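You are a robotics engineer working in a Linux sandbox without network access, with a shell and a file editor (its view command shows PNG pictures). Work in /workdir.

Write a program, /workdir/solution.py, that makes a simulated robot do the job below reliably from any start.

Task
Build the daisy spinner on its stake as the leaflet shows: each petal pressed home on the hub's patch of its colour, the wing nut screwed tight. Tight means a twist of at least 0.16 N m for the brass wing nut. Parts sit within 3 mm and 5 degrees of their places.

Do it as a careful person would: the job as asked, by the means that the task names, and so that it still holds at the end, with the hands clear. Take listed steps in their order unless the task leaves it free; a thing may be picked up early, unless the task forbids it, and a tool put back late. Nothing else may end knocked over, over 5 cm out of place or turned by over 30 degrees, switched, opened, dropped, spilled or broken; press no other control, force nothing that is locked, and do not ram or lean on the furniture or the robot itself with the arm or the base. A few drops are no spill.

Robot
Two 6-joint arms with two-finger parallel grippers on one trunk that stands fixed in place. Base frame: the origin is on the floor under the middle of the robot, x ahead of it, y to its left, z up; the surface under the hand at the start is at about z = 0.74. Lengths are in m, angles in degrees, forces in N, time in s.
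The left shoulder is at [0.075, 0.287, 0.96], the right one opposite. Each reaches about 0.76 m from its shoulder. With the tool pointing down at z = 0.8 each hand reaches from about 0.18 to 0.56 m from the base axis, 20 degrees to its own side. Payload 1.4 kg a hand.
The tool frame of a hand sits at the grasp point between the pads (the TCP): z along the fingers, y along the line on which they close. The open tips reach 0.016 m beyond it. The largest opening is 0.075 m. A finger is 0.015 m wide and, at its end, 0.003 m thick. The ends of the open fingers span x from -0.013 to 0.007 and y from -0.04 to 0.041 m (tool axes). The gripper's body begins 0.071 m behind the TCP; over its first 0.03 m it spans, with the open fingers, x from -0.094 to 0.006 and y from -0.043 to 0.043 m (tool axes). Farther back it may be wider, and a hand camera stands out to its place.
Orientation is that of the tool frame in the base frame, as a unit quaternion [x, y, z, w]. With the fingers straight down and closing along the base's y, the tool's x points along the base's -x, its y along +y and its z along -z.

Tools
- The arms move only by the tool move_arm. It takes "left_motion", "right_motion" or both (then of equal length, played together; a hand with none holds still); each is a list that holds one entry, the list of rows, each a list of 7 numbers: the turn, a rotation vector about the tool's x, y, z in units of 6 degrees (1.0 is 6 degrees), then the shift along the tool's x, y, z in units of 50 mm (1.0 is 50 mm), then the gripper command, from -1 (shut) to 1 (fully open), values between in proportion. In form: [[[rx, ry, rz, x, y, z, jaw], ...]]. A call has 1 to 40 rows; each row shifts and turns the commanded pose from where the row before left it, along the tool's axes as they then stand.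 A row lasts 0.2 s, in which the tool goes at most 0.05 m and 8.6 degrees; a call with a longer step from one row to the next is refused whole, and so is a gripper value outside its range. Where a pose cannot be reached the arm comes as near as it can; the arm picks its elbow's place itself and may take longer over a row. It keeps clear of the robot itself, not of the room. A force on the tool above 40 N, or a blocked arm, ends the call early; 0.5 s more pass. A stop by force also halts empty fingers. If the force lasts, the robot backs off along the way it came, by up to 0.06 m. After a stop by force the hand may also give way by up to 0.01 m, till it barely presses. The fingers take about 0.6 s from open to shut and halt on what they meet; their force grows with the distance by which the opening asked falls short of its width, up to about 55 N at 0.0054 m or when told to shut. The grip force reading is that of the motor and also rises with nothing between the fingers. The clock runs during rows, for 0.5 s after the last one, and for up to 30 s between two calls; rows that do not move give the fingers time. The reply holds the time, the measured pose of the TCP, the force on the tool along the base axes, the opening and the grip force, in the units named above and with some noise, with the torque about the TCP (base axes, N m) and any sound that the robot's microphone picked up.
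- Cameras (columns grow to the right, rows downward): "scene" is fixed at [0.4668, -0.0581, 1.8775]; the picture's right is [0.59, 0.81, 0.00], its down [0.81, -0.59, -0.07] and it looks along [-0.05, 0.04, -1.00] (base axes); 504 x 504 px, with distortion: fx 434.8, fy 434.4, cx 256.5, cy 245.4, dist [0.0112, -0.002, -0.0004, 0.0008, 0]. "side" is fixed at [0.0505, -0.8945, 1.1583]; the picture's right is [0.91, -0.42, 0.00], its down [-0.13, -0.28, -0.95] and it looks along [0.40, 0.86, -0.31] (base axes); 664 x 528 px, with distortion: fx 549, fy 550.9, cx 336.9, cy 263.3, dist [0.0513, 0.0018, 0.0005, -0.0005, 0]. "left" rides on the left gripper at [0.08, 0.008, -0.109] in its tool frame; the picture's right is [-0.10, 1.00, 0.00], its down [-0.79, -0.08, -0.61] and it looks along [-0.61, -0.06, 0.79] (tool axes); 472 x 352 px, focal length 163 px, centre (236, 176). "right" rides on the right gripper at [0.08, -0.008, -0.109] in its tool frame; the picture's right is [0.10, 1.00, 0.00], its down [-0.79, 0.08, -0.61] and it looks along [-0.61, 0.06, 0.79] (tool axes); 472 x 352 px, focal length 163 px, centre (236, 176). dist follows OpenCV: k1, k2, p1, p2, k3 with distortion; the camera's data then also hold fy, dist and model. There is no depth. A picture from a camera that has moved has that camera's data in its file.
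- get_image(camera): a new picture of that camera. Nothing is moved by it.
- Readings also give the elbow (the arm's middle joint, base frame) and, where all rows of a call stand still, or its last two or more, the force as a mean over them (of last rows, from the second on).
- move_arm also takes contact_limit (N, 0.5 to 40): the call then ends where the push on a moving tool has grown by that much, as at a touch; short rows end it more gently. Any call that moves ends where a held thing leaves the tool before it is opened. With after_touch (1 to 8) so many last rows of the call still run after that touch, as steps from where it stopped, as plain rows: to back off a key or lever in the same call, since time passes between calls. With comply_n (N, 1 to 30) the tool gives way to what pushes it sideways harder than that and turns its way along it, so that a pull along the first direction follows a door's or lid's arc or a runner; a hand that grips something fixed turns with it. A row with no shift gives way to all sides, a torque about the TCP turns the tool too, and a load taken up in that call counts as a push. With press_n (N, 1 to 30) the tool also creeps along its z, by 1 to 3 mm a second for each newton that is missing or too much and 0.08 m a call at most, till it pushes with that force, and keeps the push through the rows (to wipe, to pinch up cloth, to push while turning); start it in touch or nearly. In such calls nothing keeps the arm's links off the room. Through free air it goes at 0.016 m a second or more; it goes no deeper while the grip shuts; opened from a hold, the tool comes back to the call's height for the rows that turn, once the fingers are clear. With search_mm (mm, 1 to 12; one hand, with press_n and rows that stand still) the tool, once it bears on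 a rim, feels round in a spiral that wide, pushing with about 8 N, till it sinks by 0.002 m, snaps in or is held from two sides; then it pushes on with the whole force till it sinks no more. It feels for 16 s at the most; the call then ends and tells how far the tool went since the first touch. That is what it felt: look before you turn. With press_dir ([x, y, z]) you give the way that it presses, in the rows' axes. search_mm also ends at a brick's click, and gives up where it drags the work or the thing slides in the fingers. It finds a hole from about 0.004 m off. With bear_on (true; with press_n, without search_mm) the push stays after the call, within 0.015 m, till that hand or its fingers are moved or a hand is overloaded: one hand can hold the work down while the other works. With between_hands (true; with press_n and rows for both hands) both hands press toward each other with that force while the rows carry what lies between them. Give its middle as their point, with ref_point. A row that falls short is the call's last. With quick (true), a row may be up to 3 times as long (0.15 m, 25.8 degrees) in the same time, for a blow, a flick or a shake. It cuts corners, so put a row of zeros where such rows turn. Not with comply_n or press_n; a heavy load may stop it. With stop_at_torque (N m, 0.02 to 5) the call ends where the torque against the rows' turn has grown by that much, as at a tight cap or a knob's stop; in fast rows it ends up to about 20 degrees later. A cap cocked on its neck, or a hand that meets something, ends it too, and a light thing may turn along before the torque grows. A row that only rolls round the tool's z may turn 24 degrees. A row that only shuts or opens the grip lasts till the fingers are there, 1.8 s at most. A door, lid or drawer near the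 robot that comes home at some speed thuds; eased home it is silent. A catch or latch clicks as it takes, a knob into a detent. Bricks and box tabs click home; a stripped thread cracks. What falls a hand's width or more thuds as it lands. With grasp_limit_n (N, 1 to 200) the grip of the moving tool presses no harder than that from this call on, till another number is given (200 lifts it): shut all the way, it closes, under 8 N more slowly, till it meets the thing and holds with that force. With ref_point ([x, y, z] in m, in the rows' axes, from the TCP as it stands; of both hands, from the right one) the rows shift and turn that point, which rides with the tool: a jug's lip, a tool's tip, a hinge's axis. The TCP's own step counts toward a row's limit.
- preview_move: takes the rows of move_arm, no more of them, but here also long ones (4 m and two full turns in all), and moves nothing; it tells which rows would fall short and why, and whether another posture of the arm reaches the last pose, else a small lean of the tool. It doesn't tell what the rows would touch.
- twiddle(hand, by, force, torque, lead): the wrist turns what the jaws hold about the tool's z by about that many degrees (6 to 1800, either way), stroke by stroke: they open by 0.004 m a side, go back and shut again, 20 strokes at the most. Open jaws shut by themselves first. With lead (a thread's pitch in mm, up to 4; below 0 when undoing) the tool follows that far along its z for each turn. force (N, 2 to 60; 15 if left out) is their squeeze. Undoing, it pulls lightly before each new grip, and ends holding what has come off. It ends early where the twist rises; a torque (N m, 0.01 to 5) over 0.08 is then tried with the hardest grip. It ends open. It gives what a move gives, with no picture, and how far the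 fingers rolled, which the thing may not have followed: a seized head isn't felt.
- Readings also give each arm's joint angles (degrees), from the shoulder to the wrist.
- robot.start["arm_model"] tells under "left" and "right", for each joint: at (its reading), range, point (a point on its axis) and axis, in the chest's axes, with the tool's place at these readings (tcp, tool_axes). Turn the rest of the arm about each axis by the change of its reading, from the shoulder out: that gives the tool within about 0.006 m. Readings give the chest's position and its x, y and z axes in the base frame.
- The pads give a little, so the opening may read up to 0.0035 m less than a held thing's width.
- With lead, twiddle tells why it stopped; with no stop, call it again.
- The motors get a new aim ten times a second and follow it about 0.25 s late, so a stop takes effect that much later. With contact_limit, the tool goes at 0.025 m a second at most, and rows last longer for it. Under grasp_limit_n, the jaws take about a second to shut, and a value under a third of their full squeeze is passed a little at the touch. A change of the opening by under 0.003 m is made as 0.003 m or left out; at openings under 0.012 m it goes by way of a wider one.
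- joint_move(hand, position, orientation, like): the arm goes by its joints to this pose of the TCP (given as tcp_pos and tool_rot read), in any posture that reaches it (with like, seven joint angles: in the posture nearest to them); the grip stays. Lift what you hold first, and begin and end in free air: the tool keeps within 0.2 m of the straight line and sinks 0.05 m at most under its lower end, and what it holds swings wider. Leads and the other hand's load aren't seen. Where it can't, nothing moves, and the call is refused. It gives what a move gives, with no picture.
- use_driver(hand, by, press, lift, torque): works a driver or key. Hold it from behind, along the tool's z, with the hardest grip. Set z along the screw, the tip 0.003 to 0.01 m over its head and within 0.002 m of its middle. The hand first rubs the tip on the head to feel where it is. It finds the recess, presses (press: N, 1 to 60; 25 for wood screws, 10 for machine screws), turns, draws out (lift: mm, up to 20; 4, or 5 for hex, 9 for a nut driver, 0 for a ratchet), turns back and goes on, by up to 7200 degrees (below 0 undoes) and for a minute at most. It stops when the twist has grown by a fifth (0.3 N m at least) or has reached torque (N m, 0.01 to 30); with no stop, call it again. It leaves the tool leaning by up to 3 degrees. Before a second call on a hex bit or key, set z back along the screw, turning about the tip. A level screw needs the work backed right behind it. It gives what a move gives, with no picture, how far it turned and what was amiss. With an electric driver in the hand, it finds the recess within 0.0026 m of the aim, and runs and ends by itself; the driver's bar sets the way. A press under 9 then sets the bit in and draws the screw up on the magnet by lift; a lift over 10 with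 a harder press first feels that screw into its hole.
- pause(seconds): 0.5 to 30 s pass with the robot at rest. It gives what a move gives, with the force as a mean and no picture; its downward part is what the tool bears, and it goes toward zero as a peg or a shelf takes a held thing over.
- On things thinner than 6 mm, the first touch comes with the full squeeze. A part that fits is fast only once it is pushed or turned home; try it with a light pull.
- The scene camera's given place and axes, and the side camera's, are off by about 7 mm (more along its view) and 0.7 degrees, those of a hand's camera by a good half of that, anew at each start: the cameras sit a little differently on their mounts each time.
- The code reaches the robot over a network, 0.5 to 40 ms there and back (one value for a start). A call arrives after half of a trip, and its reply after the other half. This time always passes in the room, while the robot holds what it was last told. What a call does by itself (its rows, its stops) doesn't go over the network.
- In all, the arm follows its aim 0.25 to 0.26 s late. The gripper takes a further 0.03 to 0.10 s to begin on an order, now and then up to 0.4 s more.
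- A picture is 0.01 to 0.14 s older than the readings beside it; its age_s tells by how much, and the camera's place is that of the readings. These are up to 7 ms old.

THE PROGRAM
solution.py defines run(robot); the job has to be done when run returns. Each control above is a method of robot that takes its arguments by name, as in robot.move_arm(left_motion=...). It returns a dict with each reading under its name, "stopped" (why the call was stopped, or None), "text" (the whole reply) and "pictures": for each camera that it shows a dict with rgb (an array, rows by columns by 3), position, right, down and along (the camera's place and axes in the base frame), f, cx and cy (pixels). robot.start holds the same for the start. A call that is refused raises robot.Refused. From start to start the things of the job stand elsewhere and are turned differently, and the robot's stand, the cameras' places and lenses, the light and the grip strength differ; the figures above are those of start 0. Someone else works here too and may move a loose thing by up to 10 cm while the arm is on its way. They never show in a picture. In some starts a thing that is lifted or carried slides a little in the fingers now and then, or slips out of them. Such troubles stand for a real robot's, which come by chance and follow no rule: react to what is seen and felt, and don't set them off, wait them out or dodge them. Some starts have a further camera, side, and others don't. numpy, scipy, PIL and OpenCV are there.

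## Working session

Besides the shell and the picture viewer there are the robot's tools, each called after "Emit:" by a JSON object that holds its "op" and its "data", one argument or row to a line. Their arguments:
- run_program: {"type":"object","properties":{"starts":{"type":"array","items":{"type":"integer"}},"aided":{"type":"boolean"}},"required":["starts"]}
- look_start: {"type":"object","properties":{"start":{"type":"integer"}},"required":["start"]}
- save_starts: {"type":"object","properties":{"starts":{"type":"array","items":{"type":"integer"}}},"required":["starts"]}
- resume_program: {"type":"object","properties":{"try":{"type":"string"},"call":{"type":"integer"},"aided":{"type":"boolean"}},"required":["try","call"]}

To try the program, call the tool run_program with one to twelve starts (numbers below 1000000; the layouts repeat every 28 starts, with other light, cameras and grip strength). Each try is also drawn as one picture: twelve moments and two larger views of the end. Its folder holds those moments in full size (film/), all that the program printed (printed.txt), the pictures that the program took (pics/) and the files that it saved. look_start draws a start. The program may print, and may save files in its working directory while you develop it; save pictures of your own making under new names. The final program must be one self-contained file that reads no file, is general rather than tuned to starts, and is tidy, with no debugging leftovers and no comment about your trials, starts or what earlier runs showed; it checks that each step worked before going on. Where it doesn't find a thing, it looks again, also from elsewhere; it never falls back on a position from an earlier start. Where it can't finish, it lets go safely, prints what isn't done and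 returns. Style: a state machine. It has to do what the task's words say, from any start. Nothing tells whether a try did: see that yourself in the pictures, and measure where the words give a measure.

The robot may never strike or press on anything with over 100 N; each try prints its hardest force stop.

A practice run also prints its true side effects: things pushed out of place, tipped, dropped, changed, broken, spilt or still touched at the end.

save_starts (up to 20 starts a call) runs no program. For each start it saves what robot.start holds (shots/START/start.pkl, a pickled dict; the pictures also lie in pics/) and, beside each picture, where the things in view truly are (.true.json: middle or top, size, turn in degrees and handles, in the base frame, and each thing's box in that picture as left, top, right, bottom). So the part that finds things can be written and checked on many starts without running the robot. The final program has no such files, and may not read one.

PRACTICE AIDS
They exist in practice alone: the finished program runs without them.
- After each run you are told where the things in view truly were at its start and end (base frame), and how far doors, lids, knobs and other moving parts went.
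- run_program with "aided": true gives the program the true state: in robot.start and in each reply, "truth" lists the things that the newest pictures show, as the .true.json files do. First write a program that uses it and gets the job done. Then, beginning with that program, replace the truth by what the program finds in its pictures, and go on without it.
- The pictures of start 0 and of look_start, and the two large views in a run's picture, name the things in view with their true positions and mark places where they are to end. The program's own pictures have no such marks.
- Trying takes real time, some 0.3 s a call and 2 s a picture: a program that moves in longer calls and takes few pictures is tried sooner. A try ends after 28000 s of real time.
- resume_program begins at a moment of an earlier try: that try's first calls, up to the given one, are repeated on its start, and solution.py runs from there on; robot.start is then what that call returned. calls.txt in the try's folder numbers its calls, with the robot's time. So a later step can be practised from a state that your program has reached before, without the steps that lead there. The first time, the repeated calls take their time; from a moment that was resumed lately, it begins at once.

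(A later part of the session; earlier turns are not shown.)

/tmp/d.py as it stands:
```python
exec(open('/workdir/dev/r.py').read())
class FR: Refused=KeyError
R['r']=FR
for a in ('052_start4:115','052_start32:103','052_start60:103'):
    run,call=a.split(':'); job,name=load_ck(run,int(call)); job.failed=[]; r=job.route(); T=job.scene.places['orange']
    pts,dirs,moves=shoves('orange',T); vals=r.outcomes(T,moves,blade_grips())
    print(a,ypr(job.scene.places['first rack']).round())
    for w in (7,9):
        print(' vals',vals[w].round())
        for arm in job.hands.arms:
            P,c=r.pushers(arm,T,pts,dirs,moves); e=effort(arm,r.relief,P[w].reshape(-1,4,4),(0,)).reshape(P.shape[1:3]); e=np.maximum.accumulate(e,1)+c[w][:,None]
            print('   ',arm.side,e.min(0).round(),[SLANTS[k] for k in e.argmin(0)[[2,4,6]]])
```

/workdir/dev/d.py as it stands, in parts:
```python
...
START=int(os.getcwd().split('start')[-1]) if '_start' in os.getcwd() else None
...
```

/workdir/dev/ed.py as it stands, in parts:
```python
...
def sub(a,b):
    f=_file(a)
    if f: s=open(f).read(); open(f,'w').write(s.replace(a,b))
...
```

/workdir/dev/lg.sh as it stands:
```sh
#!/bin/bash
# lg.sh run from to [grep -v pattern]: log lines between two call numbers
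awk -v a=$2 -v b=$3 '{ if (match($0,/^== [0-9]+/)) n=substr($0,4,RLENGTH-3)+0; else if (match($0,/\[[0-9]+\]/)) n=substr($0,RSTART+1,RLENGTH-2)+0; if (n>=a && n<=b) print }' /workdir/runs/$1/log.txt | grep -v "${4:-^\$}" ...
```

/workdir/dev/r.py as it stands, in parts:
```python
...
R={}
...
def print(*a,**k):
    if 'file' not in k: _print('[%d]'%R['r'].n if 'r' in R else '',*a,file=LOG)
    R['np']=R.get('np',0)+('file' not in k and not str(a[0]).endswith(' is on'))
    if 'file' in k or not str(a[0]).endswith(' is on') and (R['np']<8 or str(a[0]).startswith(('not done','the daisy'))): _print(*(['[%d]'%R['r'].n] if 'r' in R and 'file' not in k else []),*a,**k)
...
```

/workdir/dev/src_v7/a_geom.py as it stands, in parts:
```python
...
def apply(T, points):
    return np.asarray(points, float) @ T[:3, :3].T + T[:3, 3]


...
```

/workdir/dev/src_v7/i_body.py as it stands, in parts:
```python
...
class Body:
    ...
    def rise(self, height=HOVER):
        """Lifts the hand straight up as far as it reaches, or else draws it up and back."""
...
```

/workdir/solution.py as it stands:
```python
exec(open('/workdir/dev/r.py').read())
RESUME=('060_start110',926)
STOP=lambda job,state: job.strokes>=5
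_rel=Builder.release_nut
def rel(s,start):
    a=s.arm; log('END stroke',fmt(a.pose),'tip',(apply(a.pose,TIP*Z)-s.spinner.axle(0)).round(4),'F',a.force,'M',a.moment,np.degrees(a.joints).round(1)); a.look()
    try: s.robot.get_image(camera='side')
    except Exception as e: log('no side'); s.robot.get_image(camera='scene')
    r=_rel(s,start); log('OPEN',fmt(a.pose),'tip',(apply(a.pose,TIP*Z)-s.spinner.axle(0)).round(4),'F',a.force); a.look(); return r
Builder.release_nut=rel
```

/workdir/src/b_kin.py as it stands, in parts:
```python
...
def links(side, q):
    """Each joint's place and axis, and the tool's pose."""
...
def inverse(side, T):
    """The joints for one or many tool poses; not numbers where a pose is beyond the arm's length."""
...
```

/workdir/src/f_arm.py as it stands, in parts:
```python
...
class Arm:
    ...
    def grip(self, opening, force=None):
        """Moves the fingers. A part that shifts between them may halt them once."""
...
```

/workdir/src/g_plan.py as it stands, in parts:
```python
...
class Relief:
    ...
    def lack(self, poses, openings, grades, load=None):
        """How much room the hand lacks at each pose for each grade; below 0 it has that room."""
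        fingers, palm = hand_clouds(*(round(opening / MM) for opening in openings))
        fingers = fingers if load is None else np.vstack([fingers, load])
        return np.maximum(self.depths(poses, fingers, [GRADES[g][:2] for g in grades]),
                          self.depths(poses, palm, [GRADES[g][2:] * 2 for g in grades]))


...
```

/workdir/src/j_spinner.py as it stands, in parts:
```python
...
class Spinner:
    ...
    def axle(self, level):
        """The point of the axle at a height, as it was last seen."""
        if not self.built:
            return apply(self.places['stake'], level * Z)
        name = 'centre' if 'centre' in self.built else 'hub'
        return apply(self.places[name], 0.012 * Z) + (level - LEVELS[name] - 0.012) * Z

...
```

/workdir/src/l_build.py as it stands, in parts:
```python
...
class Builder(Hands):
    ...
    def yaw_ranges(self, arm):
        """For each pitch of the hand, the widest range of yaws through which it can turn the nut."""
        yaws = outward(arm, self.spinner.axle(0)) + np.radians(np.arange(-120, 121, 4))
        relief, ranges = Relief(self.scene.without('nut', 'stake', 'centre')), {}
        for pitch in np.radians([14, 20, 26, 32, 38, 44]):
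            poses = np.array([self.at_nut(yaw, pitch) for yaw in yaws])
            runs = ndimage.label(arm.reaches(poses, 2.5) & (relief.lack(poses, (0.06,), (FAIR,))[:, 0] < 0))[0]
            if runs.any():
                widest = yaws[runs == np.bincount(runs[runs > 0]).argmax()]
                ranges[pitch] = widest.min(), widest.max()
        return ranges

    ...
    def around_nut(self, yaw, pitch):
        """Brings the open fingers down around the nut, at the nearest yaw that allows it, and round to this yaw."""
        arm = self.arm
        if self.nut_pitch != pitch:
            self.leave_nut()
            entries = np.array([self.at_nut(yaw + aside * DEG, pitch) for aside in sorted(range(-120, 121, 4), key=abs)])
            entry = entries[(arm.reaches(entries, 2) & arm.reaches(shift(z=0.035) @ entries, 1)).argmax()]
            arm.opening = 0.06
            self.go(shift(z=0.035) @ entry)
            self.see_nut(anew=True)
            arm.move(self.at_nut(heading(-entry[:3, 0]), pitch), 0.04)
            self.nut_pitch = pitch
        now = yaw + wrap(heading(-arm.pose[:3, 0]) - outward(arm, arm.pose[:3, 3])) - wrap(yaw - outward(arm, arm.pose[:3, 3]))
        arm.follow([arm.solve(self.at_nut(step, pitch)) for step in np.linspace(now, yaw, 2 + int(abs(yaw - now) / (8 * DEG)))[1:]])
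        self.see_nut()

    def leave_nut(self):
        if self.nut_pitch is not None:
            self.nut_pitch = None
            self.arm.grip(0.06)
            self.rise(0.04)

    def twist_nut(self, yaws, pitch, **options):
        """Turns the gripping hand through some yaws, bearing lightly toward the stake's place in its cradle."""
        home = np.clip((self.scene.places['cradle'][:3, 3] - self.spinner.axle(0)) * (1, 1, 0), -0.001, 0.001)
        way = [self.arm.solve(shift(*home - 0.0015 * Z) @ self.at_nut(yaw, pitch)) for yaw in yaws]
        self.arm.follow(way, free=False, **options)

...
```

```bash
cd /workdir && python3 - <<'P'
import glob,re,numpy as np
for f in sorted(glob.glob('/workdir/runs/04[2-9]_*/log.txt')+glob.glob('/workdir/runs/0[56]*_*/log.txt')):
    t=open(f).read(); S=np.array([[float(v) for v in m.split()] for m in re.findall(r'see_nut.*-> [\d.]+ \[(.*?)\]',t)])
    if len(S)<5: continue
    H=re.findall(r'track.*-> [\d.]+ \[(.*?)\]',t); h0=[float(v) for v in H[0].split()] if H else S[0]
    arms=re.findall(r'run_nut nut (\w+)',t); T=[float(v) for v in re.findall(r'release_nut \S+ -> (\S+)',t)]
    print(f.split('/')[3][:3]+'_'+f.split('/')[3][9:],'at %.0f %.0f'%(h0[3],h0[4]),'dx %.0f..%.0f [%.0f %.0f]'%(S[0,3]-h0[3],S[-1,3]-h0[3],S[:,3].min()-h0[3],S[:,3].max()-h0[3]),'dy %.0f'%np.ptp(S[:,4]),'n',len(T),'turn %.0f'%np.degrees(sum(T)),arms[-1],'force' if 'passed its limit' in t else '')
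P
```

```text
042_0 at 528 8 dx -6..-2 [-8 -2] dy 3 n 25 turn 2155 left 
042_11 at 481 -15 dx 0..-0 [-0 2] dy 3 n 19 turn 2146 left 
042_18 at 468 39 dx -0..1 [-0 2] dy 2 n 13 turn 2144 left 
042_5 at 584 101 dx 0..1 [-3 1] dy 4 n 25 turn 2142 left 
042_7 at 478 142 dx -1..1 [-1 2] dy 4 n 13 turn 2133 left 
042_8 at 577 76 dx -4..-0 [-5 -0] dy 2 n 25 turn 2179 left 
042_9 at 567 136 dx -1..-4 [-5 -1] dy 2 n 27 turn 2139 left 
045_1 at 469 50 dx -3..0 [-4 2] dy 2 n 13 turn 2157 left 
045_10 at 476 32 dx -8..-4 [-9 -4] dy 2 n 13 turn 2135 left 
045_12 at 514 24 dx 0..1 [-2 1] dy 2 n 25 turn 2150 left 
045_13 at 465 54 dx -8..-1 [-8 0] dy 3 n 14 turn 2118 left 
045_15 at 572 -8 dx -4..-14 [-15 -4] dy 3 n 25 turn 2131 right 
045_2 at 470 13 dx -4..-6 [-8 -4] dy 3 n 16 turn 2243 left 
045_20 at 487 106 dx -3..0 [-3 0] dy 2 n 13 turn 2126 left 
045_3 at 465 104 dx -4..-2 [-4 -1] dy 2 n 13 turn 2141 left 
045_6 at 472 -41 dx -4..-2 [-5 -2] dy 2 n 13 turn 2141 right 
050_16 at 499 -64 dx -5..-15 [-16 -5] dy 2 n 13 turn 2142 right 
050_17 at 580 110 dx -11..-23 [-25 -11] dy 2 n 25 turn 2140 left 
050_19 at 568 41 dx -5..-2 [-6 -2] dy 2 n 25 turn 2147 left 
050_21 at 519 95 dx -3..-2 [-4 -1] dy 1 n 14 turn 2157 left 
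050_22 at 524 91 dx -6..-6 [-7 -5] dy 3 n 13 turn 2116 left 
050_23 at 479 107 dx -2..-1 [-3 -1] dy 2 n 14 turn 2118 left 
050_24 at 421 114 dx 0..-1 [-2 0] dy 2 n 13 turn 2123 left 
050_25 at 471 94 dx -6..1 [-6 2] dy 2 n 13 turn 2147 left 
050_27 at 529 49 dx -7..-10 [-10 -7] dy 4 n 19 turn 2185 left 
060_102 at 475 42 dx -3..-2 [-9 -2] dy 3 n 14 turn 2086 left 
060_116 at 564 -48 dx -5..-2 [-5 -2] dy 4 n 26 turn 2144 right 
060_88 at 557 -72 dx -4..-1 [-8 -0] dy 11 n 26 turn 2137 right 
060_91 at 466 120 dx -1..0 [-1 0] dy 2 n 13 turn 2142 left 
060_92 at 574 120 dx -6..-2 [-6 0] dy 5 n 25 turn 2135 left 
060_93 at 575 158 dx -9..-9 [-12 -8] dy 2 n 25 turn 2143 left 
060_95 at 480 -5 dx -7..-1 [-7 -0] dy 2 n 13 turn 2134 left 
060_98 at 578 52 dx -11..-15 [-16 -11] dy 2 n 25 turn 2142 left 
061_86 at 494 6 dx 0..-21 [-22 0] dy 2 n 13 turn 2135 left 
062_110 at 539 55 dx -0..-15 [-15 3] dy 5 n 25 turn 2096 right force
063_110 at 539 54 dx -0..15 [-10 15] dy 7 n 4 turn 405 left 
```

```bash
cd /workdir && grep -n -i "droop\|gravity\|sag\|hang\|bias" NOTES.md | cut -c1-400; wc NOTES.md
```

```text
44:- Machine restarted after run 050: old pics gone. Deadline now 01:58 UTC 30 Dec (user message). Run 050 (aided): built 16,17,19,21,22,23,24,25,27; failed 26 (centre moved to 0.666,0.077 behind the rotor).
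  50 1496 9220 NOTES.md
```

```bash
cd /workdir && cat > /tmp/e7.py <<'P'
exec(open('/workdir/dev/ed.py').read())
sub("relief.lack(poses, (0.06,), (FAIR,))","relief.lack(poses, (WIDEST,), (FAIR,))")
sub("            arm.opening = 0.06\n","            arm.opening = WIDEST\n")
sub("            self.arm.grip(0.06)\n            self.rise(0.04)","            self.arm.grip(WIDEST)\n            self.rise(0.04)")
sub("        self.arm.grip(0.06)\n        return turned","        self.arm.grip(WIDEST)\n        return turned")
sub("np.clip((self.scene.places['cradle'][:3, 3] - self.spinner.axle(0)) * (1, 1, 0), -0.001, 0.001)","np.clip((self.scene.places['cradle'][:3, 3] - self.spinner.axle(0)) * (0.3, 0.3, 0), -0.004, 0.004)")
P
python3 /tmp/e7.py; grep -n "0\.06[^0-9]" src/l_build.py src/m_job.py; cat >> dev/r.py <<'P'
_follow=Arm.follow
def follow(s,way,free=True,**k):
    b=s.bias.copy(); _follow(s,way,free,**k)
    if free and START is not None:
        os.makedirs('ck',exist_ok=True); open('ck/droop.txt','a').write(' '.join('%.5f'%v for v in np.r_[R['r'].n,SIDES[s.side],way[-1],s.lead,b,s.joints,s.slack*s.error[9],inverse(s.side,s.command)])+'\n')
Arm.follow=follow
P
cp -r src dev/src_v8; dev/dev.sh
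```

```text
(no output)
```

Emit:
{"op": "run_program", "data": {
  "starts": [57,59,62,66,68,69,71,76,74,82],
  "aided": true
}}

```text
start 57: the program ran to its end; ended at 1226 s after 864 calls; force stops 0; side effects: none; picture: runs/064_start57/film.png
truly, at the start (base frame, m): spinner hub middle [0.305, 0.17, 0.752], turned -129.0 degrees; daisy centre middle [0.557, -0.079, 0.748], turned 40.0 degrees; red petal middle [0.498, -0.153, 0.749], turned -162.0 degrees; orange petal middle [0.428, 0.317, 0.771], turned 30.0 degrees; yellow petal middle [0.267, -0.277, 0.748], turned -82.0 degrees; green petal middle [0.224, 0.346, 0.748], turned 52.0 degrees; blue petal middle [0.381, -0.054, 0.748], turned 83.0 degrees; purple petal middle [0.427, 0.143, 0.748], turned -10.0 degrees; brass wing nut middle [0.28, -0.118, 0.748], turned -73.0 degrees; right petal rack middle [0.427, -0.229, 0.754], turned -99.0 degrees; left petal rack middle [0.365, 0.309, 0.754], turned 90.0 degrees; spinner stake middle [0.358, 0.05, 0.787], turned -90.0 degrees
truly, at the end (base frame, m): spinner hub middle [0.469, 0.049, 0.788], turned 4.0 degrees; daisy centre middle [0.469, 0.05, 0.808], turned -167.0 degrees; red petal middle [0.546, 0.055, 0.795], turned 4.0 degrees; orange petal middle [0.504, 0.118, 0.795], turned 4.0 degrees; yellow petal middle [0.424, 0.113, 0.795], turned 4.0 degrees; green petal middle [0.391, 0.043, 0.795], turned 5.0 degrees; blue petal middle [0.434, -0.02, 0.795], turned 5.0 degrees; purple petal middle [0.513, -0.014, 0.795], turned 4.0 degrees; brass wing nut middle [0.469, 0.05, 0.83], turned 0.0 degrees; left petal rack middle [0.365, 0.309, 0.754], turned 89.0 degrees
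[863] the daisy spinner is built
y 0/2/0/0 o -1/-1/0/0 r -1/1/0/0 p -1/1/0/0 b -1/-1/0/1 g 0/1/0/1 nutz 0
cpu 93 mem 345

start 59: the program ran to its end; ended at 1082 s after 772 calls; force stops 0; side effects: none; picture: runs/064_start59/film.png
truly, at the start (base frame, m): spinner hub middle [0.441, 0.007, 0.752], turned -6.0 degrees; daisy centre middle [0.484, 0.207, 0.748], turned 176.0 degrees; red petal middle [0.422, -0.208, 0.768], turned -80.0 degrees; orange petal middle [0.29, 0.371, 0.748], turned 132.0 degrees; yellow petal middle [0.262, 0.017, 0.748], turned -173.0 degrees; green petal middle [0.589, 0.344, 0.748], turned -103.0 degrees; blue petal middle [0.257, -0.156, 0.748], turned -34.0 degrees; purple petal middle [0.361, 0.21, 0.748], turned 89.0 degrees; brass wing nut middle [0.215, 0.171, 0.748], turned 179.0 degrees; right petal rack middle [0.478, -0.159, 0.754], turned -55.0 degrees; left petal rack middle [0.472, 0.346, 0.754], turned 85.0 degrees; spinner stake middle [0.358, 0.1, 0.787], turned -90.0 degrees
truly, at the end (base frame, m): spinner hub middle [0.475, 0.099, 0.788], turned -5.0 degrees; daisy centre middle [0.475, 0.099, 0.808], turned 62.0 degrees; red petal middle [0.552, 0.092, 0.795], turned -6.0 degrees; orange petal middle [0.52, 0.161, 0.795], turned -6.0 degrees; yellow petal middle [0.441, 0.169, 0.796], turned -5.0 degrees; green petal middle [0.397, 0.107, 0.795], turned -6.0 degrees; blue petal middle [0.43, 0.036, 0.795], turned -4.0 degrees; purple petal middle [0.508, 0.03, 0.795], turned -6.0 degrees; brass wing nut middle [0.475, 0.1, 0.83], turned -16.0 degrees; left petal rack middle [0.472, 0.346, 0.754], turned 85.0 degrees
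[771] the daisy spinner is built
y -0/1/1/0 o -1/-1/0/-1 r -1/-0/0/-1 p -2/1/0/-1 b -1/-1/0/1 g 0/-1/0/-1 nutz 0
cpu 95 mem 350

start 62: the program ran to its end; ended at 1112 s after 817 calls; force stops 0; side effects: none; picture: runs/064_start62/film.png
truly, at the start (base frame, m): spinner hub middle [0.388, 0.053, 0.752], turned 2.0 degrees; daisy centre middle [0.534, -0.163, 0.748], turned 122.0 degrees; red petal middle [0.459, -0.336, 0.752], turned 40.0 degrees; orange petal middle [0.577, -0.014, 0.748], turned 158.0 degrees; yellow petal middle [0.374, -0.146, 0.748], turned -4.0 degrees; green petal middle [0.3, 0.211, 0.748], turned -83.0 degrees; blue petal middle [0.539, -0.176, 0.763], turned 72.0 degrees; purple petal middle [0.438, 0.258, 0.756], turned 143.0 degrees; brass wing nut middle [0.299, 0.058, 0.748], turned -136.0 degrees; right petal rack middle [0.335, -0.332, 0.754], turned -83.0 degrees; spinner stake middle [0.358, -0.05, 0.787], turned -90.0 degrees; left petal rack middle [0.419, 0.199, 0.754], turned 99.0 degrees
truly, at the end (base frame, m): spinner hub middle [0.447, -0.05, 0.788], turned 14.0 degrees; daisy centre middle [0.447, -0.05, 0.808], turned -9.0 degrees; red petal middle [0.522, -0.03, 0.795], turned 15.0 degrees; orange petal middle [0.468, 0.024, 0.794], turned 15.0 degrees; yellow petal middle [0.391, 0.004, 0.795], turned 16.0 degrees; green petal middle [0.371, -0.068, 0.795], turned 13.0 degrees; blue petal middle [0.425, -0.124, 0.796], turned 15.0 degrees; purple petal middle [0.501, -0.104, 0.796], turned 14.0 degrees; brass wing nut middle [0.447, -0.05, 0.83], turned 180.0 degrees; right petal rack middle [0.335, -0.332, 0.754], turned -83.0 degrees
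[376] take: the fingers did not get down beside the purple
[816] the daisy spinner is built
y -0/3/0/2 o -1/0/-1/1 r -0/1/0/1 p -2/1/1/0 b -1/-1/1/1 g 0/-1/0/-1 nutz 0
cpu 88 mem 349

start 66: the program ran to its end; ended at 1124 s after 851 calls; force stops 0; side effects: none; picture: runs/064_start66/film.png
truly, at the start (base frame, m): spinner hub middle [0.241, 0.267, 0.752], turned 129.0 degrees; daisy centre middle [0.383, -0.062, 0.748], turned 4.0 degrees; red petal middle [0.593, 0.005, 0.748], turned -96.0 degrees; orange petal middle [0.585, 0.268, 0.748], turned 5.0 degrees; yellow petal middle [0.256, -0.15, 0.748], turned 105.0 degrees; green petal middle [0.389, 0.377, 0.75], turned 54.0 degrees; blue petal middle [0.447, -0.257, 0.763], turned 36.0 degrees; purple petal middle [0.459, 0.149, 0.748], turned 89.0 degrees; brass wing nut middle [0.511, -0.036, 0.748], turned -135.0 degrees; right petal rack middle [0.459, -0.213, 0.754], turned -69.0 degrees; spinner stake middle [0.357, 0.05, 0.787], turned -90.0 degrees; left petal rack middle [0.417, 0.272, 0.754], turned 92.0 degrees
truly, at the end (base frame, m): spinner hub middle [0.475, 0.05, 0.788], turned 6.0 degrees; daisy centre middle [0.475, 0.05, 0.808], turned -129.0 degrees; red petal middle [0.553, 0.059, 0.795], turned 7.0 degrees; orange petal middle [0.508, 0.12, 0.795], turned 6.0 degrees; yellow petal middle [0.428, 0.111, 0.795], turned 7.0 degrees; green petal middle [0.398, 0.041, 0.795], turned 7.0 degrees; blue petal middle [0.444, -0.021, 0.796], turned 8.0 degrees; purple petal middle [0.523, -0.011, 0.795], turned 7.0 degrees; brass wing nut middle [0.475, 0.05, 0.83], turned -136.0 degrees; left petal rack middle [0.417, 0.272, 0.754], turned 92.0 degrees
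[265] take: the left arm was stopped in row 6 (left hand): the held thing left the tool; the commanded pose is now the measured one
[850] the daisy spinner is built
y -1/2/0/1 o -1/-2/0/0 r 1/1/0/1 p -0/3/0/1 b -1/1/1/2 g -0/1/0/1 nutz 0
cpu 75 mem 334

start 68: the program ran to its end; ended at 1151 s after 839 calls; force stops 0; side effects: none; picture: runs/064_start68/film.png
truly, at the start (base frame, m): spinner hub middle [0.399, 0.327, 0.752], turned 101.0 degrees; daisy centre middle [0.305, -0.279, 0.748], turned 94.0 degrees; red petal middle [0.588, -0.065, 0.748], turned 75.0 degrees; orange petal middle [0.334, 0.145, 0.748], turned -141.0 degrees; yellow petal middle [0.406, -0.325, 0.754], turned -178.0 degrees; green petal middle [0.453, -0.085, 0.748], turned 141.0 degrees; blue petal middle [0.526, -0.342, 0.749], turned -46.0 degrees; purple petal middle [0.633, 0.127, 0.749], turned -1.0 degrees; brass wing nut middle [0.33, -0.097, 0.748], turned -179.0 degrees; right petal rack middle [0.486, -0.26, 0.754], turned -94.0 degrees; spinner stake middle [0.408, 0.0, 0.787], turned -90.0 degrees; left petal rack middle [0.509, 0.186, 0.754], turned 100.0 degrees
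truly, at the end (base frame, m): spinner hub middle [0.525, 0.0, 0.788], turned -6.0 degrees; daisy centre middle [0.525, 0.0, 0.808], turned 164.0 degrees; red petal middle [0.602, -0.01, 0.795], turned -7.0 degrees; orange petal middle [0.572, 0.061, 0.795], turned -7.0 degrees; yellow petal middle [0.493, 0.071, 0.795], turned -7.0 degrees; green petal middle [0.447, 0.009, 0.795], turned -7.0 degrees; blue petal middle [0.478, -0.061, 0.795], turned -6.0 degrees; purple petal middle [0.556, -0.071, 0.796], turned -8.0 degrees; brass wing nut middle [0.525, 0.0, 0.83], turned -150.0 degrees
[838] the daisy spinner is built
y -0/0/0/-1 o -1/-2/0/-1 r -0/-2/0/-1 p -1/-1/1/-2 b -1/-2/0/0 g 1/-1/0/-1 nutz 0
cpu 90 mem 346

start 69: the program ran to its end; ended at 1240 s after 887 calls; force stops 0; side effects: none; picture: runs/064_start69/film.png
truly, at the start (base frame, m): spinner hub middle [0.595, 0.125, 0.752], turned -92.0 degrees; daisy centre middle [0.247, -0.085, 0.748], turned 26.0 degrees; red petal middle [0.296, -0.058, 0.75], turned -112.0 degrees; orange petal middle [0.278, 0.21, 0.748], turned -94.0 degrees; yellow petal middle [0.428, -0.206, 0.761], turned 176.0 degrees; green petal middle [0.421, 0.306, 0.771], turned -72.0 degrees; blue petal middle [0.6, -0.296, 0.748], turned 102.0 degrees; purple petal middle [0.479, 0.324, 0.771], turned 168.0 degrees; brass wing nut middle [0.434, 0.145, 0.748], turned 58.0 degrees; spinner stake middle [0.357, 0.05, 0.787], turned -90.0 degrees; right petal rack middle [0.505, -0.191, 0.754], turned -92.0 degrees; left petal rack middle [0.483, 0.316, 0.754], turned 108.0 degrees
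truly, at the end (base frame, m): spinner hub middle [0.476, 0.05, 0.788], turned 5.0 degrees; daisy centre middle [0.475, 0.05, 0.808], turned -107.0 degrees; red petal middle [0.553, 0.056, 0.795], turned 4.0 degrees; orange petal middle [0.509, 0.12, 0.795], turned 6.0 degrees; yellow petal middle [0.43, 0.112, 0.795], turned 5.0 degrees; green petal middle [0.398, 0.042, 0.796], turned 6.0 degrees; blue petal middle [0.442, -0.02, 0.795], turned 5.0 degrees; purple petal middle [0.522, -0.012, 0.795], turned 6.0 degrees; brass wing nut middle [0.475, 0.05, 0.83], turned -53.0 degrees; left petal rack middle [0.481, 0.316, 0.754], turned 107.0 degrees
[886] the daisy spinner is built
y -1/2/0/0 o -1/-0/0/1 r -1/-1/0/-1 p -1/2/0/1 b -0/-1/0/0 g 0/1/1/1 nutz 0
cpu 112 mem 346

start 71: the program ran to its end; ended at 1309 s after 958 calls; force stops 0; side effects: none; picture: runs/064_start71/film.png
truly, at the start (base frame, m): spinner hub middle [0.379, 0.274, 0.752], turned -48.0 degrees; daisy centre middle [0.337, -0.106, 0.748], turned 163.0 degrees; red petal middle [0.623, -0.096, 0.748], turned 36.0 degrees; orange petal middle [0.693, 0.039, 0.748], turned 1.0 degrees; yellow petal middle [0.385, -0.289, 0.748], turned 80.0 degrees; green petal middle [0.586, 0.295, 0.749], turned 163.0 degrees; blue petal middle [0.371, -0.173, 0.748], turned 100.0 degrees; purple petal middle [0.405, 0.089, 0.748], turned -126.0 degrees; brass wing nut middle [0.478, -0.081, 0.748], turned 28.0 degrees; right petal rack middle [0.55, -0.23, 0.754], turned -90.0 degrees; spinner stake middle [0.458, 0.0, 0.787], turned -90.0 degrees; left petal rack middle [0.592, 0.21, 0.754], turned 66.0 degrees
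truly, at the end (base frame, m): spinner hub middle [0.576, -0.001, 0.788], turned -17.0 degrees; daisy centre middle [0.576, 0.0, 0.808], turned 102.0 degrees; red petal middle [0.65, -0.023, 0.795], turned -17.0 degrees; orange petal middle [0.633, 0.051, 0.795], turned -17.0 degrees; yellow petal middle [0.556, 0.074, 0.795], turned -16.0 degrees; green petal middle [0.501, 0.021, 0.795], turned -16.0 degrees; blue petal middle [0.519, -0.053, 0.795], turned -16.0 degrees; purple petal middle [0.594, -0.076, 0.795], turned -17.0 degrees; brass wing nut middle [0.575, 0.0, 0.83], turned -149.0 degrees
[116] take: the right arm was stopped in row 6 (right hand): the held thing left the tool; the commanded pose is now the measured one
[307] build_petal: the right arm was stopped in row 6 (right hand): the held thing left the tool; the commanded pose is now the measured one
[957] the daisy spinner is built
y -0/3/0/1 o -1/-1/0/0 r -1/1/0/0 p -1/1/0/0 b -1/-1/0/1 g 0/1/0/1 nutz 0
cpu 88 mem 333

start 76: the program ran to its end; ended at 1792 s after 1230 calls; force stops 0; side effects: none; picture: runs/064_start76/film.png
truly, at the start (base frame, m): spinner hub middle [0.253, 0.057, 0.752], turned -101.0 degrees; daisy centre middle [0.521, -0.268, 0.748], turned -140.0 degrees; red petal middle [0.511, 0.204, 0.748], turned 145.0 degrees; orange petal middle [0.389, 0.167, 0.748], turned 144.0 degrees; yellow petal middle [0.597, -0.119, 0.771], turned -161.0 degrees; green petal middle [0.218, 0.286, 0.771], turned -77.0 degrees; blue petal middle [0.599, 0.13, 0.748], turned 141.0 degrees; purple petal middle [0.459, -0.025, 0.748], turned 43.0 degrees; brass wing nut middle [0.481, -0.226, 0.748], turned 45.0 degrees; spinner stake middle [0.394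, 0.041, 0.787], turned -45.0 degrees; left petal rack middle [0.28, 0.291, 0.754], turned 103.0 degrees; right petal rack middle [0.631, -0.068, 0.754], turned -41.0 degrees; daisy spinner leaflet middle [0.657, 0.316, 0.873], turned -47.0 degrees
truly, at the end (base frame, m): spinner hub middle [0.477, 0.123, 0.788], turned 39.0 degrees; daisy centre middle [0.477, 0.123, 0.808], turned -91.0 degrees; red petal middle [0.538, 0.171, 0.795], turned 39.0 degrees; orange petal middle [0.466, 0.199, 0.795], turned 39.0 degrees; yellow petal middle [0.404, 0.148, 0.796], turned 40.0 degrees; green petal middle [0.416, 0.074, 0.795], turned 38.0 degrees; blue petal middle [0.488, 0.046, 0.795], turned 39.0 degrees; purple petal middle [0.55, 0.096, 0.794], turned 39.0 degrees; brass wing nut middle [0.477, 0.123, 0.83], turned 90.0 degrees; clay pot middle [0.297, 0.764, 0.795], turned -45.0 degrees; left petal rack middle [0.279, 0.291, 0.754], turned 103.0 degrees
[193] take: the right arm was stopped in row 6 (right hand): the held thing left the tool; the commanded pose is now the measured one
[212] take: the right arm was stopped in row 6 (right hand): the held thing left the tool; the commanded pose is now the measured one
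[233] take: the yellow is not where it was
[469] build_petal: the orange petal did not go over its pegs
[474] carry: the left arm was stopped in row 14 (left hand): the held thing left the tool; the commanded pose is now the measured one
[491] take: the orange is not where it was
[505] take: the orange is not where it was
[1229] the daisy spinner is built
y -1/3/1/1 o -1/-1/0/0 r -0/-1/0/0 p -0/1/-1/0 b -0/-1/0/0 g 0/-0/0/-1 nutz 0
cpu 140 mem 348

start 74: the program ran to its end; ended at 1052 s after 737 calls; force stops 0; side effects: none; picture: runs/064_start74/film.png
truly, at the start (base frame, m): spinner hub middle [0.3, 0.164, 0.752], turned -154.0 degrees; daisy centre middle [0.242, -0.219, 0.748], turned 137.0 degrees; red petal middle [0.379, -0.305, 0.748], turned -66.0 degrees; orange petal middle [0.558, 0.326, 0.756], turned -145.0 degrees; yellow petal middle [0.31, -0.146, 0.748], turned -155.0 degrees; green petal middle [0.304, 0.342, 0.748], turned -70.0 degrees; blue petal middle [0.555, -0.119, 0.748], turned -114.0 degrees; purple petal middle [0.465, 0.138, 0.749], turned 180.0 degrees; brass wing nut middle [0.401, -0.051, 0.748], turned -9.0 degrees; spinner stake middle [0.358, 0.05, 0.787], turned -90.0 degrees; right petal rack middle [0.465, -0.211, 0.754], turned -81.0 degrees; left petal rack middle [0.461, 0.303, 0.754], turned 89.0 degrees
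truly, at the end (base frame, m): spinner hub middle [0.474, 0.05, 0.788], turned -13.0 degrees; daisy centre middle [0.474, 0.05, 0.808], turned 42.0 degrees; red petal middle [0.55, 0.032, 0.796], turned -13.0 degrees; orange petal middle [0.527, 0.106, 0.795], turned -12.0 degrees; yellow petal middle [0.449, 0.123, 0.795], turned -12.0 degrees; green petal middle [0.398, 0.067, 0.795], turned -13.0 degrees; blue petal middle [0.421, -0.007, 0.795], turned -12.0 degrees; purple petal middle [0.498, -0.024, 0.795], turned -12.0 degrees; brass wing nut middle [0.474, 0.05, 0.83], turned 29.0 degrees; left petal rack middle [0.46, 0.303, 0.754], turned 88.0 degrees
[707] tighten: the left arm was stopped in row 2 (left hand): the held thing left the tool; the commanded pose is now the measured one
[736] the daisy spinner is built
y -1/3/0/1 o -1/-1/0/1 r 0/-0/1/0 p -0/1/0/1 b -0/0/0/1 g -0/1/0/0 nutz 0
cpu 67 mem 331

start 82: the program ran to its end; ended at 1523 s after 1109 calls; force stops 0; side effects: none; picture: runs/064_start82/film.png
truly, at the start (base frame, m): spinner hub middle [0.334, 0.346, 0.752], turned -122.0 degrees; daisy centre middle [0.637, -0.005, 0.748], turned -140.0 degrees; red petal middle [0.443, -0.117, 0.751], turned 131.0 degrees; orange petal middle [0.608, -0.076, 0.748], turned -100.0 degrees; yellow petal middle [0.309, -0.053, 0.748], turned -38.0 degrees; green petal middle [0.461, 0.271, 0.756], turned -80.0 degrees; blue petal middle [0.612, -0.252, 0.752], turned 153.0 degrees; purple petal middle [0.62, 0.347, 0.748], turned 74.0 degrees; brass wing nut middle [0.352, -0.204, 0.748], turned 52.0 degrees; spinner stake middle [0.408, 0.05, 0.787], turned -90.0 degrees; right petal rack middle [0.487, -0.216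, 0.754], turned -92.0 degrees; left petal rack middle [0.546, 0.235, 0.754], turned 109.0 degrees
truly, at the end (base frame, m): spinner hub middle [0.524, 0.05, 0.788], turned 128.0 degrees; daisy centre middle [0.523, 0.05, 0.808], turned 44.0 degrees; red petal middle [0.475, 0.111, 0.795], turned 129.0 degrees; orange petal middle [0.447, 0.041, 0.795], turned 127.0 degrees; yellow petal middle [0.496, -0.022, 0.795], turned 128.0 degrees; green petal middle [0.572, -0.012, 0.795], turned 128.0 degrees; blue petal middle [0.6, 0.058, 0.795], turned 127.0 degrees; purple petal middle [0.552, 0.121, 0.795], turned 127.0 degrees; brass wing nut middle [0.523, 0.05, 0.83], turned 44.0 degrees
[592] build_petal: the hub was not seen where it should be
[697] take: the centre is not where it was
[867] build_on_axle: the nut did not find the thread
[923] run_nut: the centre was not seen where it should be
[1108] the daisy spinner is built
y -1/1/0/0 o -0/-2/0/-1 r 0/1/0/1 p -2/1/0/-1 b -2/-3/0/-1 g 0/-0/0/0 nutz 0
cpu 99 mem 350
```

```bash
cd /workdir && diff -r src dev/src_v8 && echo same; cat solution.py | head -3; cat > dev/droop.py <<'P'
exec(open('/workdir/dev/r.py').read())
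for f in sorted(glob.glob(f'/workdir/runs/{sys.argv[1]}_*/ck/droop.txt')):
    D=np.loadtxt(f); out=[]
    for k,side in ((1,'left'),(-1,'right')):
        d=D[D[:,1]==k]
        if len(d)<25: continue
        want,lead,bias,q,sl,cmd=d[:,2:8],d[:,8:14],d[:,14:20],d[:,20:26],d[:,26],d[:,27:33]
        sag=q-(cmd-lead)   # where the joints rest, against the command without the lead
        G=[];G2=[]
        for w in want:
            pl,ax,T=links(side,w); c=apply(T,(-0.044,0,-0.09)); G.append(np.einsum('ij,ij->i',np.cross(c-pl,-Z),ax))
        G=np.array(G); s=[]
        for j in range(1,6):
            ok=np.isfinite(sag[:,j])&(abs(sag[:,j])<0.15); A=np.c_[G[ok,j],np.ones(ok.sum())]; c=np.linalg.lstsq(A,sag[ok,j],rcond=None)[0]
            s.append('j%d %.2f%+.1f sd %.2f>%.2f now %.2f'%(j,c[0],c[1]/DEG,sag[ok,j].std()/DEG,(sag[ok,j]-A@c).std()/DEG,np.sqrt(np.mean((q-want)[ok,j]**2))/DEG))
        print(f.split('/')[3][9:],side[0],len(d),' | '.join(s))
P
python3 dev/droop.py 064
```

```text
same
exec(open('/workdir/dev/r.py').read())
57 l 218 j1 -0.00+0.2 sd 0.36>0.36 now 0.29 | j2 0.03-0.3 sd 0.44>0.43 now 0.42 | j3 0.03-0.0 sd 0.32>0.32 now 0.31 | j4 0.03-0.0 sd 0.17>0.17 now 0.17 | j5 -0.00+0.1 sd 0.26>0.26 now 0.24
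57 r 96 j1 0.01-0.1 sd 0.31>0.31 now 0.34 | j2 -0.02+0.3 sd 0.42>0.41 now 0.45 | j3 0.04+0.0 sd 0.35>0.35 now 0.38 | j4 0.05-0.1 sd 0.18>0.18 now 0.20 | j5 0.00+0.1 sd 0.19>0.19 now 0.22
59 l 235 j1 0.01-0.1 sd 0.28>0.27 now 0.28 | j2 0.02-0.3 sd 0.43>0.43 now 0.37 | j3 -0.01+0.1 sd 0.30>0.30 now 0.30 | j4 -0.01+0.2 sd 0.18>0.18 now 0.17 | j5 0.00+0.2 sd 0.22>0.22 now 0.20
59 r 44 j1 0.01-0.2 sd 0.20>0.20 now 0.23 | j2 -0.02+0.4 sd 0.32>0.32 now 0.36 | j3 0.02+0.1 sd 0.31>0.31 now 0.35 | j4 0.05+0.0 sd 0.21>0.20 now 0.23 | j5 -0.00-0.0 sd 0.22>0.22 now 0.23
62 l 61 j1 0.01-0.3 sd 0.25>0.25 now 0.27 | j2 -0.08+1.4 sd 0.41>0.37 now 0.39 | j3 0.06-0.2 sd 0.33>0.30 now 0.33 | j4 0.00+0.1 sd 0.17>0.17 now 0.18 | j5 0.00-0.1 sd 0.20>0.20 now 0.20
62 r 241 j1 -0.05+0.5 sd 0.63>0.62 now 0.39 | j2 -0.02+1.6 sd 1.06>1.06 now 0.71 | j3 0.15-0.9 sd 0.69>0.65 now 0.40 | j4 0.04-0.0 sd 0.19>0.18 now 0.17 | j5 0.00+0.1 sd 0.27>0.27 now 0.23
66 l 237 j1 -0.01+0.4 sd 0.29>0.29 now 0.28 | j2 0.03-0.2 sd 0.52>0.51 now 0.43 | j3 0.04-0.2 sd 0.42>0.42 now 0.32 | j4 0.10-0.1 sd 0.17>0.16 now 0.16 | j5 -0.00+0.2 sd 0.26>0.26 now 0.22
66 r 96 j1 0.01-0.1 sd 0.27>0.26 now 0.24 | j2 0.04-0.1 sd 0.53>0.52 now 0.45 | j3 0.01-0.6 sd 0.45>0.45 now 0.37 | j4 -0.03-0.4 sd 0.26>0.26 now 0.19 | j5 -0.00-0.1 sd 0.21>0.21 now 0.21
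68 l 56 j1 0.01+0.2 sd 0.31>0.31 now 0.30 | j2 0.05-1.1 sd 0.56>0.55 now 0.52 | j3 0.03+0.1 sd 0.42>0.42 now 0.43 | j4 0.05-0.1 sd 0.18>0.18 now 0.21 | j5 -0.00+0.2 sd 0.22>0.22 now 0.24
68 r 234 j1 0.02-0.1 sd 0.34>0.32 now 0.27 | j2 -0.02+0.2 sd 0.47>0.46 now 0.39 | j3 0.02+0.2 sd 0.40>0.40 now 0.36 | j4 0.07+0.1 sd 0.20>0.19 now 0.20 | j5 -0.00-0.1 sd 0.21>0.21 now 0.18
69 l 212 j1 0.00-0.1 sd 0.30>0.30 now 0.29 | j2 0.04-0.2 sd 0.49>0.48 now 0.46 | j3 0.04-0.1 sd 0.37>0.37 now 0.37 | j4 0.12-0.0 sd 0.19>0.17 now 0.18 | j5 -0.00+0.1 sd 0.23>0.23 now 0.23
69 r 102 j1 0.00+0.3 sd 0.26>0.26 now 0.25 | j2 0.01-0.1 sd 0.37>0.37 now 0.39 | j3 0.02-0.2 sd 0.34>0.34 now 0.36 | j4 0.09+0.1 sd 0.20>0.18 now 0.21 | j5 0.00-0.1 sd 0.18>0.18 now 0.19
71 l 190 j1 -0.02+1.3 sd 0.58>0.57 now 0.49 | j2 0.14-1.4 sd 0.87>0.82 now 0.70 | j3 -0.07-0.8 sd 0.72>0.71 now 0.50 | j4 0.11-0.1 sd 0.28>0.25 now 0.25 | j5 0.00+0.2 sd 0.23>0.23 now 0.19
71 r 160 j1 0.00-0.2 sd 0.31>0.31 now 0.30 | j2 0.05-0.2 sd 0.65>0.63 now 0.46 | j3 0.00-0.3 sd 0.43>0.43 now 0.34 | j4 0.06-0.1 sd 0.20>0.19 now 0.19 | j5 0.00+0.0 sd 0.18>0.18 now 0.19
74 l 133 j1 0.00-0.3 sd 0.26>0.26 now 0.23 | j2 0.01+0.2 sd 0.46>0.46 now 0.42 | j3 0.03+0.1 sd 0.37>0.37 now 0.36 | j4 0.06+0.1 sd 0.16>0.15 now 0.17 | j5 0.00-0.2 sd 0.29>0.29 now 0.21
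74 r 128 j1 -0.03+0.7 sd 0.37>0.32 now 0.36 | j2 0.06-0.5 sd 0.49>0.46 now 0.49 | j3 0.02-0.2 sd 0.31>0.31 now 0.35 | j4 0.04+0.2 sd 0.19>0.19 now 0.18 | j5 -0.00-0.2 sd 0.20>0.20 now 0.21
76 l 312 j1 -0.01+0.3 sd 0.31>0.31 now 0.26 | j2 -0.00+0.5 sd 0.63>0.63 now 0.42 | j3 0.03-0.3 sd 0.49>0.49 now 0.33 | j4 -0.02+0.1 sd 0.18>0.18 now 0.18 | j5 0.00+0.1 sd 0.27>0.27 now 0.19
76 r 131 j1 0.02-0.5 sd 0.31>0.30 now 0.30 | j2 -0.07+1.1 sd 0.49>0.47 now 0.47 | j3 0.05-0.2 sd 0.41>0.39 now 0.41 | j4 0.07+0.0 sd 0.23>0.21 now 0.21 | j5 -0.00+0.0 sd 0.24>0.24 now 0.23
82 l 291 j1 0.02-0.5 sd 0.44>0.43 now 0.42 | j2 -0.01+0.3 sd 0.66>0.66 now 0.56 | j3 0.05+0.1 sd 0.49>0.49 now 0.44 | j4 0.00-0.1 sd 0.20>0.20 now 0.19 | j5 -0.00-0.0 sd 0.20>0.20 now 0.17
82 r 158 j1 -0.01+0.1 sd 0.38>0.37 now 0.39 | j2 0.07-0.8 sd 0.57>0.53 now 0.57 | j3 -0.02+0.2 sd 0.42>0.42 now 0.38 | j4 0.05+0.2 sd 0.27>0.26 now 0.26 | j5 -0.00-0.3 sd 0.30>0.30 now 0.26
```

```bash
cd /workdir && W=165 dev/lg.sh 064_start76 175 250 "settle\|update [rgbpfschno]\|calibrate\|choose\|search\|recover" | head -42; echo ......; W=165 dev/lg.sh 064_start76 365 530 "settle\|update [rgbpfschny]\|calibrate\|choose\|search\|recover\|check_hold\|track" | head -64
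```

```text
 [176] track -> 0.8207 [104.3 -0.1 0.2 478.4 143.6 777.8]
== 176 t263 cpu29 study yellow left
 [184] update yellow -> 0.7454 [-42.8 -0.4 -0.4 561.2 -72. 762.9] rib -1.3
== 184 t278 cpu30 decide yellow right
 [184] best_take [-42.8 -0.4 -0.4 561.2 -72. 762.9] False -> (11.91,right,G(p36 [2. 0. 6.] o28),[-42.8 -0.4 0. 561.3 -71.9 762.9]) 
== 184 t278 cpu31 take yellow right
 [187] sight yellow [-42.8 -0.4 -0.4 561.2 -72. 762.9] -> [-42.2 0.6 -0.2 558.7 -72.1 764.6] 
 [189] sight yellow [-42.2 0.6 -0.2 558.7 -72.1 764.6] -> [-42.2 0.3 -0.9 559.7 -73.2 763.3] 
 [190] down miss [-0.6 -0.1 -0.3] F[1. 0. 0.]
 [191] sight yellow [-42.2 0.3 -0.9 559.7 -73.2 763.3] -> [-42.3 0.5 -0.4 558.5 -72.6 764.1] 
 [192] grip 0 200 -> None w13.3
 ! [193] stopped in row 6 (right hand): the held thing left the tool; the commanded pose is now the measured one None []
[193] take: the right arm was stopped in row 6 (right hand): the held thing left the tool; the commanded pose is now the measured one
 [197] update yellow -> 0.6977 [-43.5 2.2 -0.7 555.3 -65. 757.3] rib -0.5
== 197 t301 cpu33 study yellow None
 [203] update yellow -> 0.777 [-43.1 4.8 -0.7 554.1 -68.4 768.9] rib -1.5
== 203 t312 cpu34 decide yellow right
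 [203] best_take [-43.1 4.8 -0.7 554.1 -68.4 768.9] False -> (12.48,right,G(p25 [0. 0. 5.] o28),[-43.1 4.8 -0.7 554.1 -68.4 768.9]) 
== 203 t312 cpu35 take yellow right
 [206] sight yellow [-43.1 4.8 -0.7 554.1 -68.4 768.9] -> [-42.5 4.9 -0.9 552.8 -69.5 769.3] 
 [208] sight yellow [-42.5 4.9 -0.9 552.8 -69.5 769.3] -> [-42.5 4.7 -0.8 552.8 -69.3 769. ] 
 [209] down miss [0.1 0.4 0.7] F[1. 0. 0.]
 [210] sight yellow [-42.5 4.7 -0.8 552.8 -69.3 769. ] -> [-42.4 4.7 -0.8 552.4 -69.3 768.8] 
 [211] grip 0 200 -> None w13.3
 ! [212] stopped in row 6 (right hand): the held thing left the tool; the commanded pose is now the measured one None []
[212] take: the right arm was stopped in row 6 (right hand): the held thing left the tool; the commanded pose is now the measured one
 [216] update yellow -> 0.8054 [-33. -9.1 31.4 536.1 -71.1 749.6] rib -0.3
== 216 t334 cpu36 study yellow None
 [222] update yellow -> 0.8921 [-34.2 -10.1 32.7 537.5 -72.2 752. ] rib -2.0
== 222 t345 cpu37 decide yellow right
 [222] best_take [-34.2 -10.1 32.7 537.5 -72.2 752. ] False -> (15,left,G(p36 [2. 0. 6.] o28),[-34.2 -10.1 11. 536.5 -74. 751.2]) 
== 222 t345 cpu38 take yellow right
 [227] sight yellow [-34.2 -10.1 32.7 537.5 -72.2 752. ] -> [-33.1 -7.7 32. 537.8 -72.3 758.5] 
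 [229] sight yellow [-33.1 -7.7 32. 537.8 -72.3 758.5] -> [-33.2 -7.9 31.4 538.5 -72.9 757.9] 
 [230] down miss [-4.7 2.8 -5.5] F[-0. 1. -0.]
 [231] sight yellow [-33.2 -7.9 31.4 538.5 -72.9 757.9] -> [-33. -9.5 32.1 536.6 -72.2 756.9] 
 [232] down miss [-2.2 2.1 -3.2] F[1. 0. -1.]
[233] take: the yellow is not where it was
 [238] update yellow -> 0.8141 [-33.6 -11.3 31.8 536.1 -71.9 752.2] rib -0.3
== 238 t372 cpu39 study yellow None
 [244] update yellow -> 0.8891 [-34.2 -10.1 32.7 537.2 -72.1 751.9] rib -2.0
== 244 t383 cpu40 decide yellow right
......
 [365] sight orange [-178.6 -0.1 -12.7 362.2 436.6 742.2] -> [-178.6 -0.5 -12. 362.2 436.5 741.8] 
 [366] down miss [0.4 0.5 0.5] F[-1. -0. 1.]
 [367] sight orange [-178.6 -0.5 -12. 362.2 436.5 741.8] -> [-178.6 -0.5 -11.7 362.1 436.3 741.9] 
 [368] grip 0 200 -> None w13.3
== 370 t518 cpu48 carry orange left
 [370] best_put left G(p-0 [-1. 0. 2.] o28) False -> ([-60. 0. 0. 376.5 449.4 744.5],[-60. 0. -13. 376.5 449.4 741.6]) 
 [373] bare -> True 
 [375] down miss [1.1 0.8 3. ] F[-0. 0. 3.]
 [376] grip 0.0218 -> None w21.5
== 377 t530 cpu50 study orange left
 [383] update orange -> 0.7397 [-56.8 0. -13. 374.9 448.3 741.6] rib -1.3
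== 383 t534 cpu50 decide orange left
 [383] best_take [-56.8 0. -13. 374.9 448.3 741.6] False -> (2.036,left,G(p-12 [2. 0. 5.] o28),[-56.8 0. -7. 375.4 448.7 741.4]) 
== 383 t534 cpu50 take orange left
 [386] sight orange [-56.8 0. -13. 374.9 448.3 741.6] -> [-56.8 1.6 -13.4 372.3 448.1 742.3] 
 [388] sight orange [-56.8 1.6 -13.4 372.3 448.1 742.3] -> [-56.6 1.1 -14.2 372.5 447.7 741. ] 
 [389] down miss [-0.1 0.2 1.3] F[-1. -1. 4.]
 [390] sight orange [-56.6 1.1 -14.2 372.5 447.7 741. ] -> [-56.5 1.1 -14.3 372.4 448. 741.1] 
 [391] grip 0 200 -> None w13.7
== 393 t545 cpu51 carry orange left
 [393] best_put left G(p-24 [-1. 0. 18.] o28) False -> ([-137.1 1.4 -1.3 458.4 121.9 788.3],None) 
== 393 t545 cpu51 build_petal orange left
 [403] sight_seat -> [-137.1 1.6 -2.1 456.7 124. 787.9] rel [-1. 8.9 0. 1.9 -2.6 12.5]
 [405] sight_seat -> [-136.9 1.7 -2.1 456.3 123.9 787.7] rel [-0.7 -0.7 -0.1 0.7 -1.9 12.1]
 [408] down miss [-0.5 0.4 9.9] F[-1. -1. 6.]
 [410] sight_seat -> [-137.6 2. -1.8 456.3 123.4 788.3] rel [-0.9 0.6 0.4 -0.5 -1.7 10.7]
 [413] down miss [-0.1 -0.3 9.6] F[-2. -2. 10.]
 [415] sight_seat -> [-138.7 2. -1.3 456.7 123.7 788.6] rel [-1.1 0.3 1.5 -0. -0.5 11.1]
 [420] down miss [2.4 -0.5 9.8] F[-1. 1. 6.]
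 [422] sight_seat -> [-140.4 1.9 -1.2 455.7 124.4 788.2] rel [-0.8 0.5 1.5 -1.6 1.9 11. ]
 [424] down miss [0.5 -0.6 10. ] F[-1. -0. 4.]
 [426] sight_seat -> [-140.1 2. -1.1 456.2 123.9 788.6] rel [-0.4 -0.6 -0.3 -0.1 -1.7 13.5]
 [428] down miss [0. -0.1 9.3] F[-0. -1. 5.]
 [430] sight_seat -> [-139.4 1.8 -1.6 456.2 124.2 788.4] rel [-0.2 1. -0. 1.8 -1.6 10.8]
 [433] down miss [0.9 -0.5 9.9] F[-1. 0. 5.]
 [435] sight_seat -> [-141.4 1.8 -1.2 455.5 124.3 788.4] rel [-1. -0.2 1.9 -0.7 -0.1 11. ]
 [440] down miss [1.4 0.1 10.2] F[-1. 1. 5.]
 [442] sight_seat -> [-141.1 1.9 -1.2 455.7 124.4 788.3] rel [-0.6 -1.2 -0.4 0.8 -1.3 11.1]
 [446] down miss [0.8 0.4 10.6] F[-0. 0. 6.]
 [448] sight_seat -> [-140.6 2. -1. 455.7 124.3 788.3] rel [0. 0.2 -1. -0.2 1.3 11.5]
 [450] down miss [-0.6 -0.2 9.7] F[-2. -1. 5.]
 [452] sight_seat -> [-140.2 2. -1.2 456. 124.6 787.6] rel [-0.3 -0.4 -0.5 1.1 -2.8 11.7]
 [457] down miss [1.3 0.5 11.2] F[-3. -2. 8.]
 [459] sight_seat -> [-141.2 2. -1.2 455.8 124.8 788.1] rel [-0.5 0. 0.9 0.9 -1.8 11.6]
 [462] down miss [0. 0.3 10.5] F[-2. 0. 5.]
 [464] sight_seat -> [-143.5 2. -1.2 455.2 125. 788.4] rel [-0.5 -0. 2.5 -0.7 -1.2 11.2]
 [469] down miss [0.3 -0.4 10.2] F[-2. 1. 5.]
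[469] build_petal: the orange petal did not go over its pegs
== 472 t625 cpu53 carry orange aside left
 [472] best_put left G(p-3 [0. 1. 2.] o28) True -> ([-60. 0. 0. 376.5 449.4 744.5],[-60. 0. -13. 376.5 449.4 741.6]) 
 ! [474] stopped in row 14 (left hand): the held thing left the tool; the commanded pose is now the measured one None []
[474] carry: the left arm was stopped in row 14 (left hand): the held thing left the tool; the commanded pose is now the measured one
 [478] update orange -> 0.7806 [-61. 2. -30.3 441.2 411.1 748. ] rib -0.3
== 478 t636 cpu54 study orange None
 [484] update orange -> 0.7585 [-58.4 2.5 159. 445.2 414.8 754.6] rib 1.3
== 484 t646 cpu55 decide orange left
 [484] best_take [-58.4 2.5 159. 445.2 414.8 754.6] False -> (10.26,left,G(p36 [14. -0. 5.] o28),[-58.4 2.5 180. 443.4 413.7 755. ]) 
== 484 t646 cpu56 take orange left
 [487] sight orange [-58.4 2.5 159. 445.2 414.8 754.6] -> [-58.7 5.3 158.2 445.9 412. 759.5] 
 [489] sight orange [-58.7 5.3 158.2 445.9 412. 759.5] -> [-58.5 4.4 157.4 446. 411.4 757.8] 
 [490] down miss [-1.1 -0.5 2.9] F[0. 0. 2.]
[491] take: the orange is not where it was
 [496] update orange -> 0.7596 [-59.1 2.5 159. 445.7 416.1 754.6] rib 0.3
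== 496 t662 cpu57 study orange None
```

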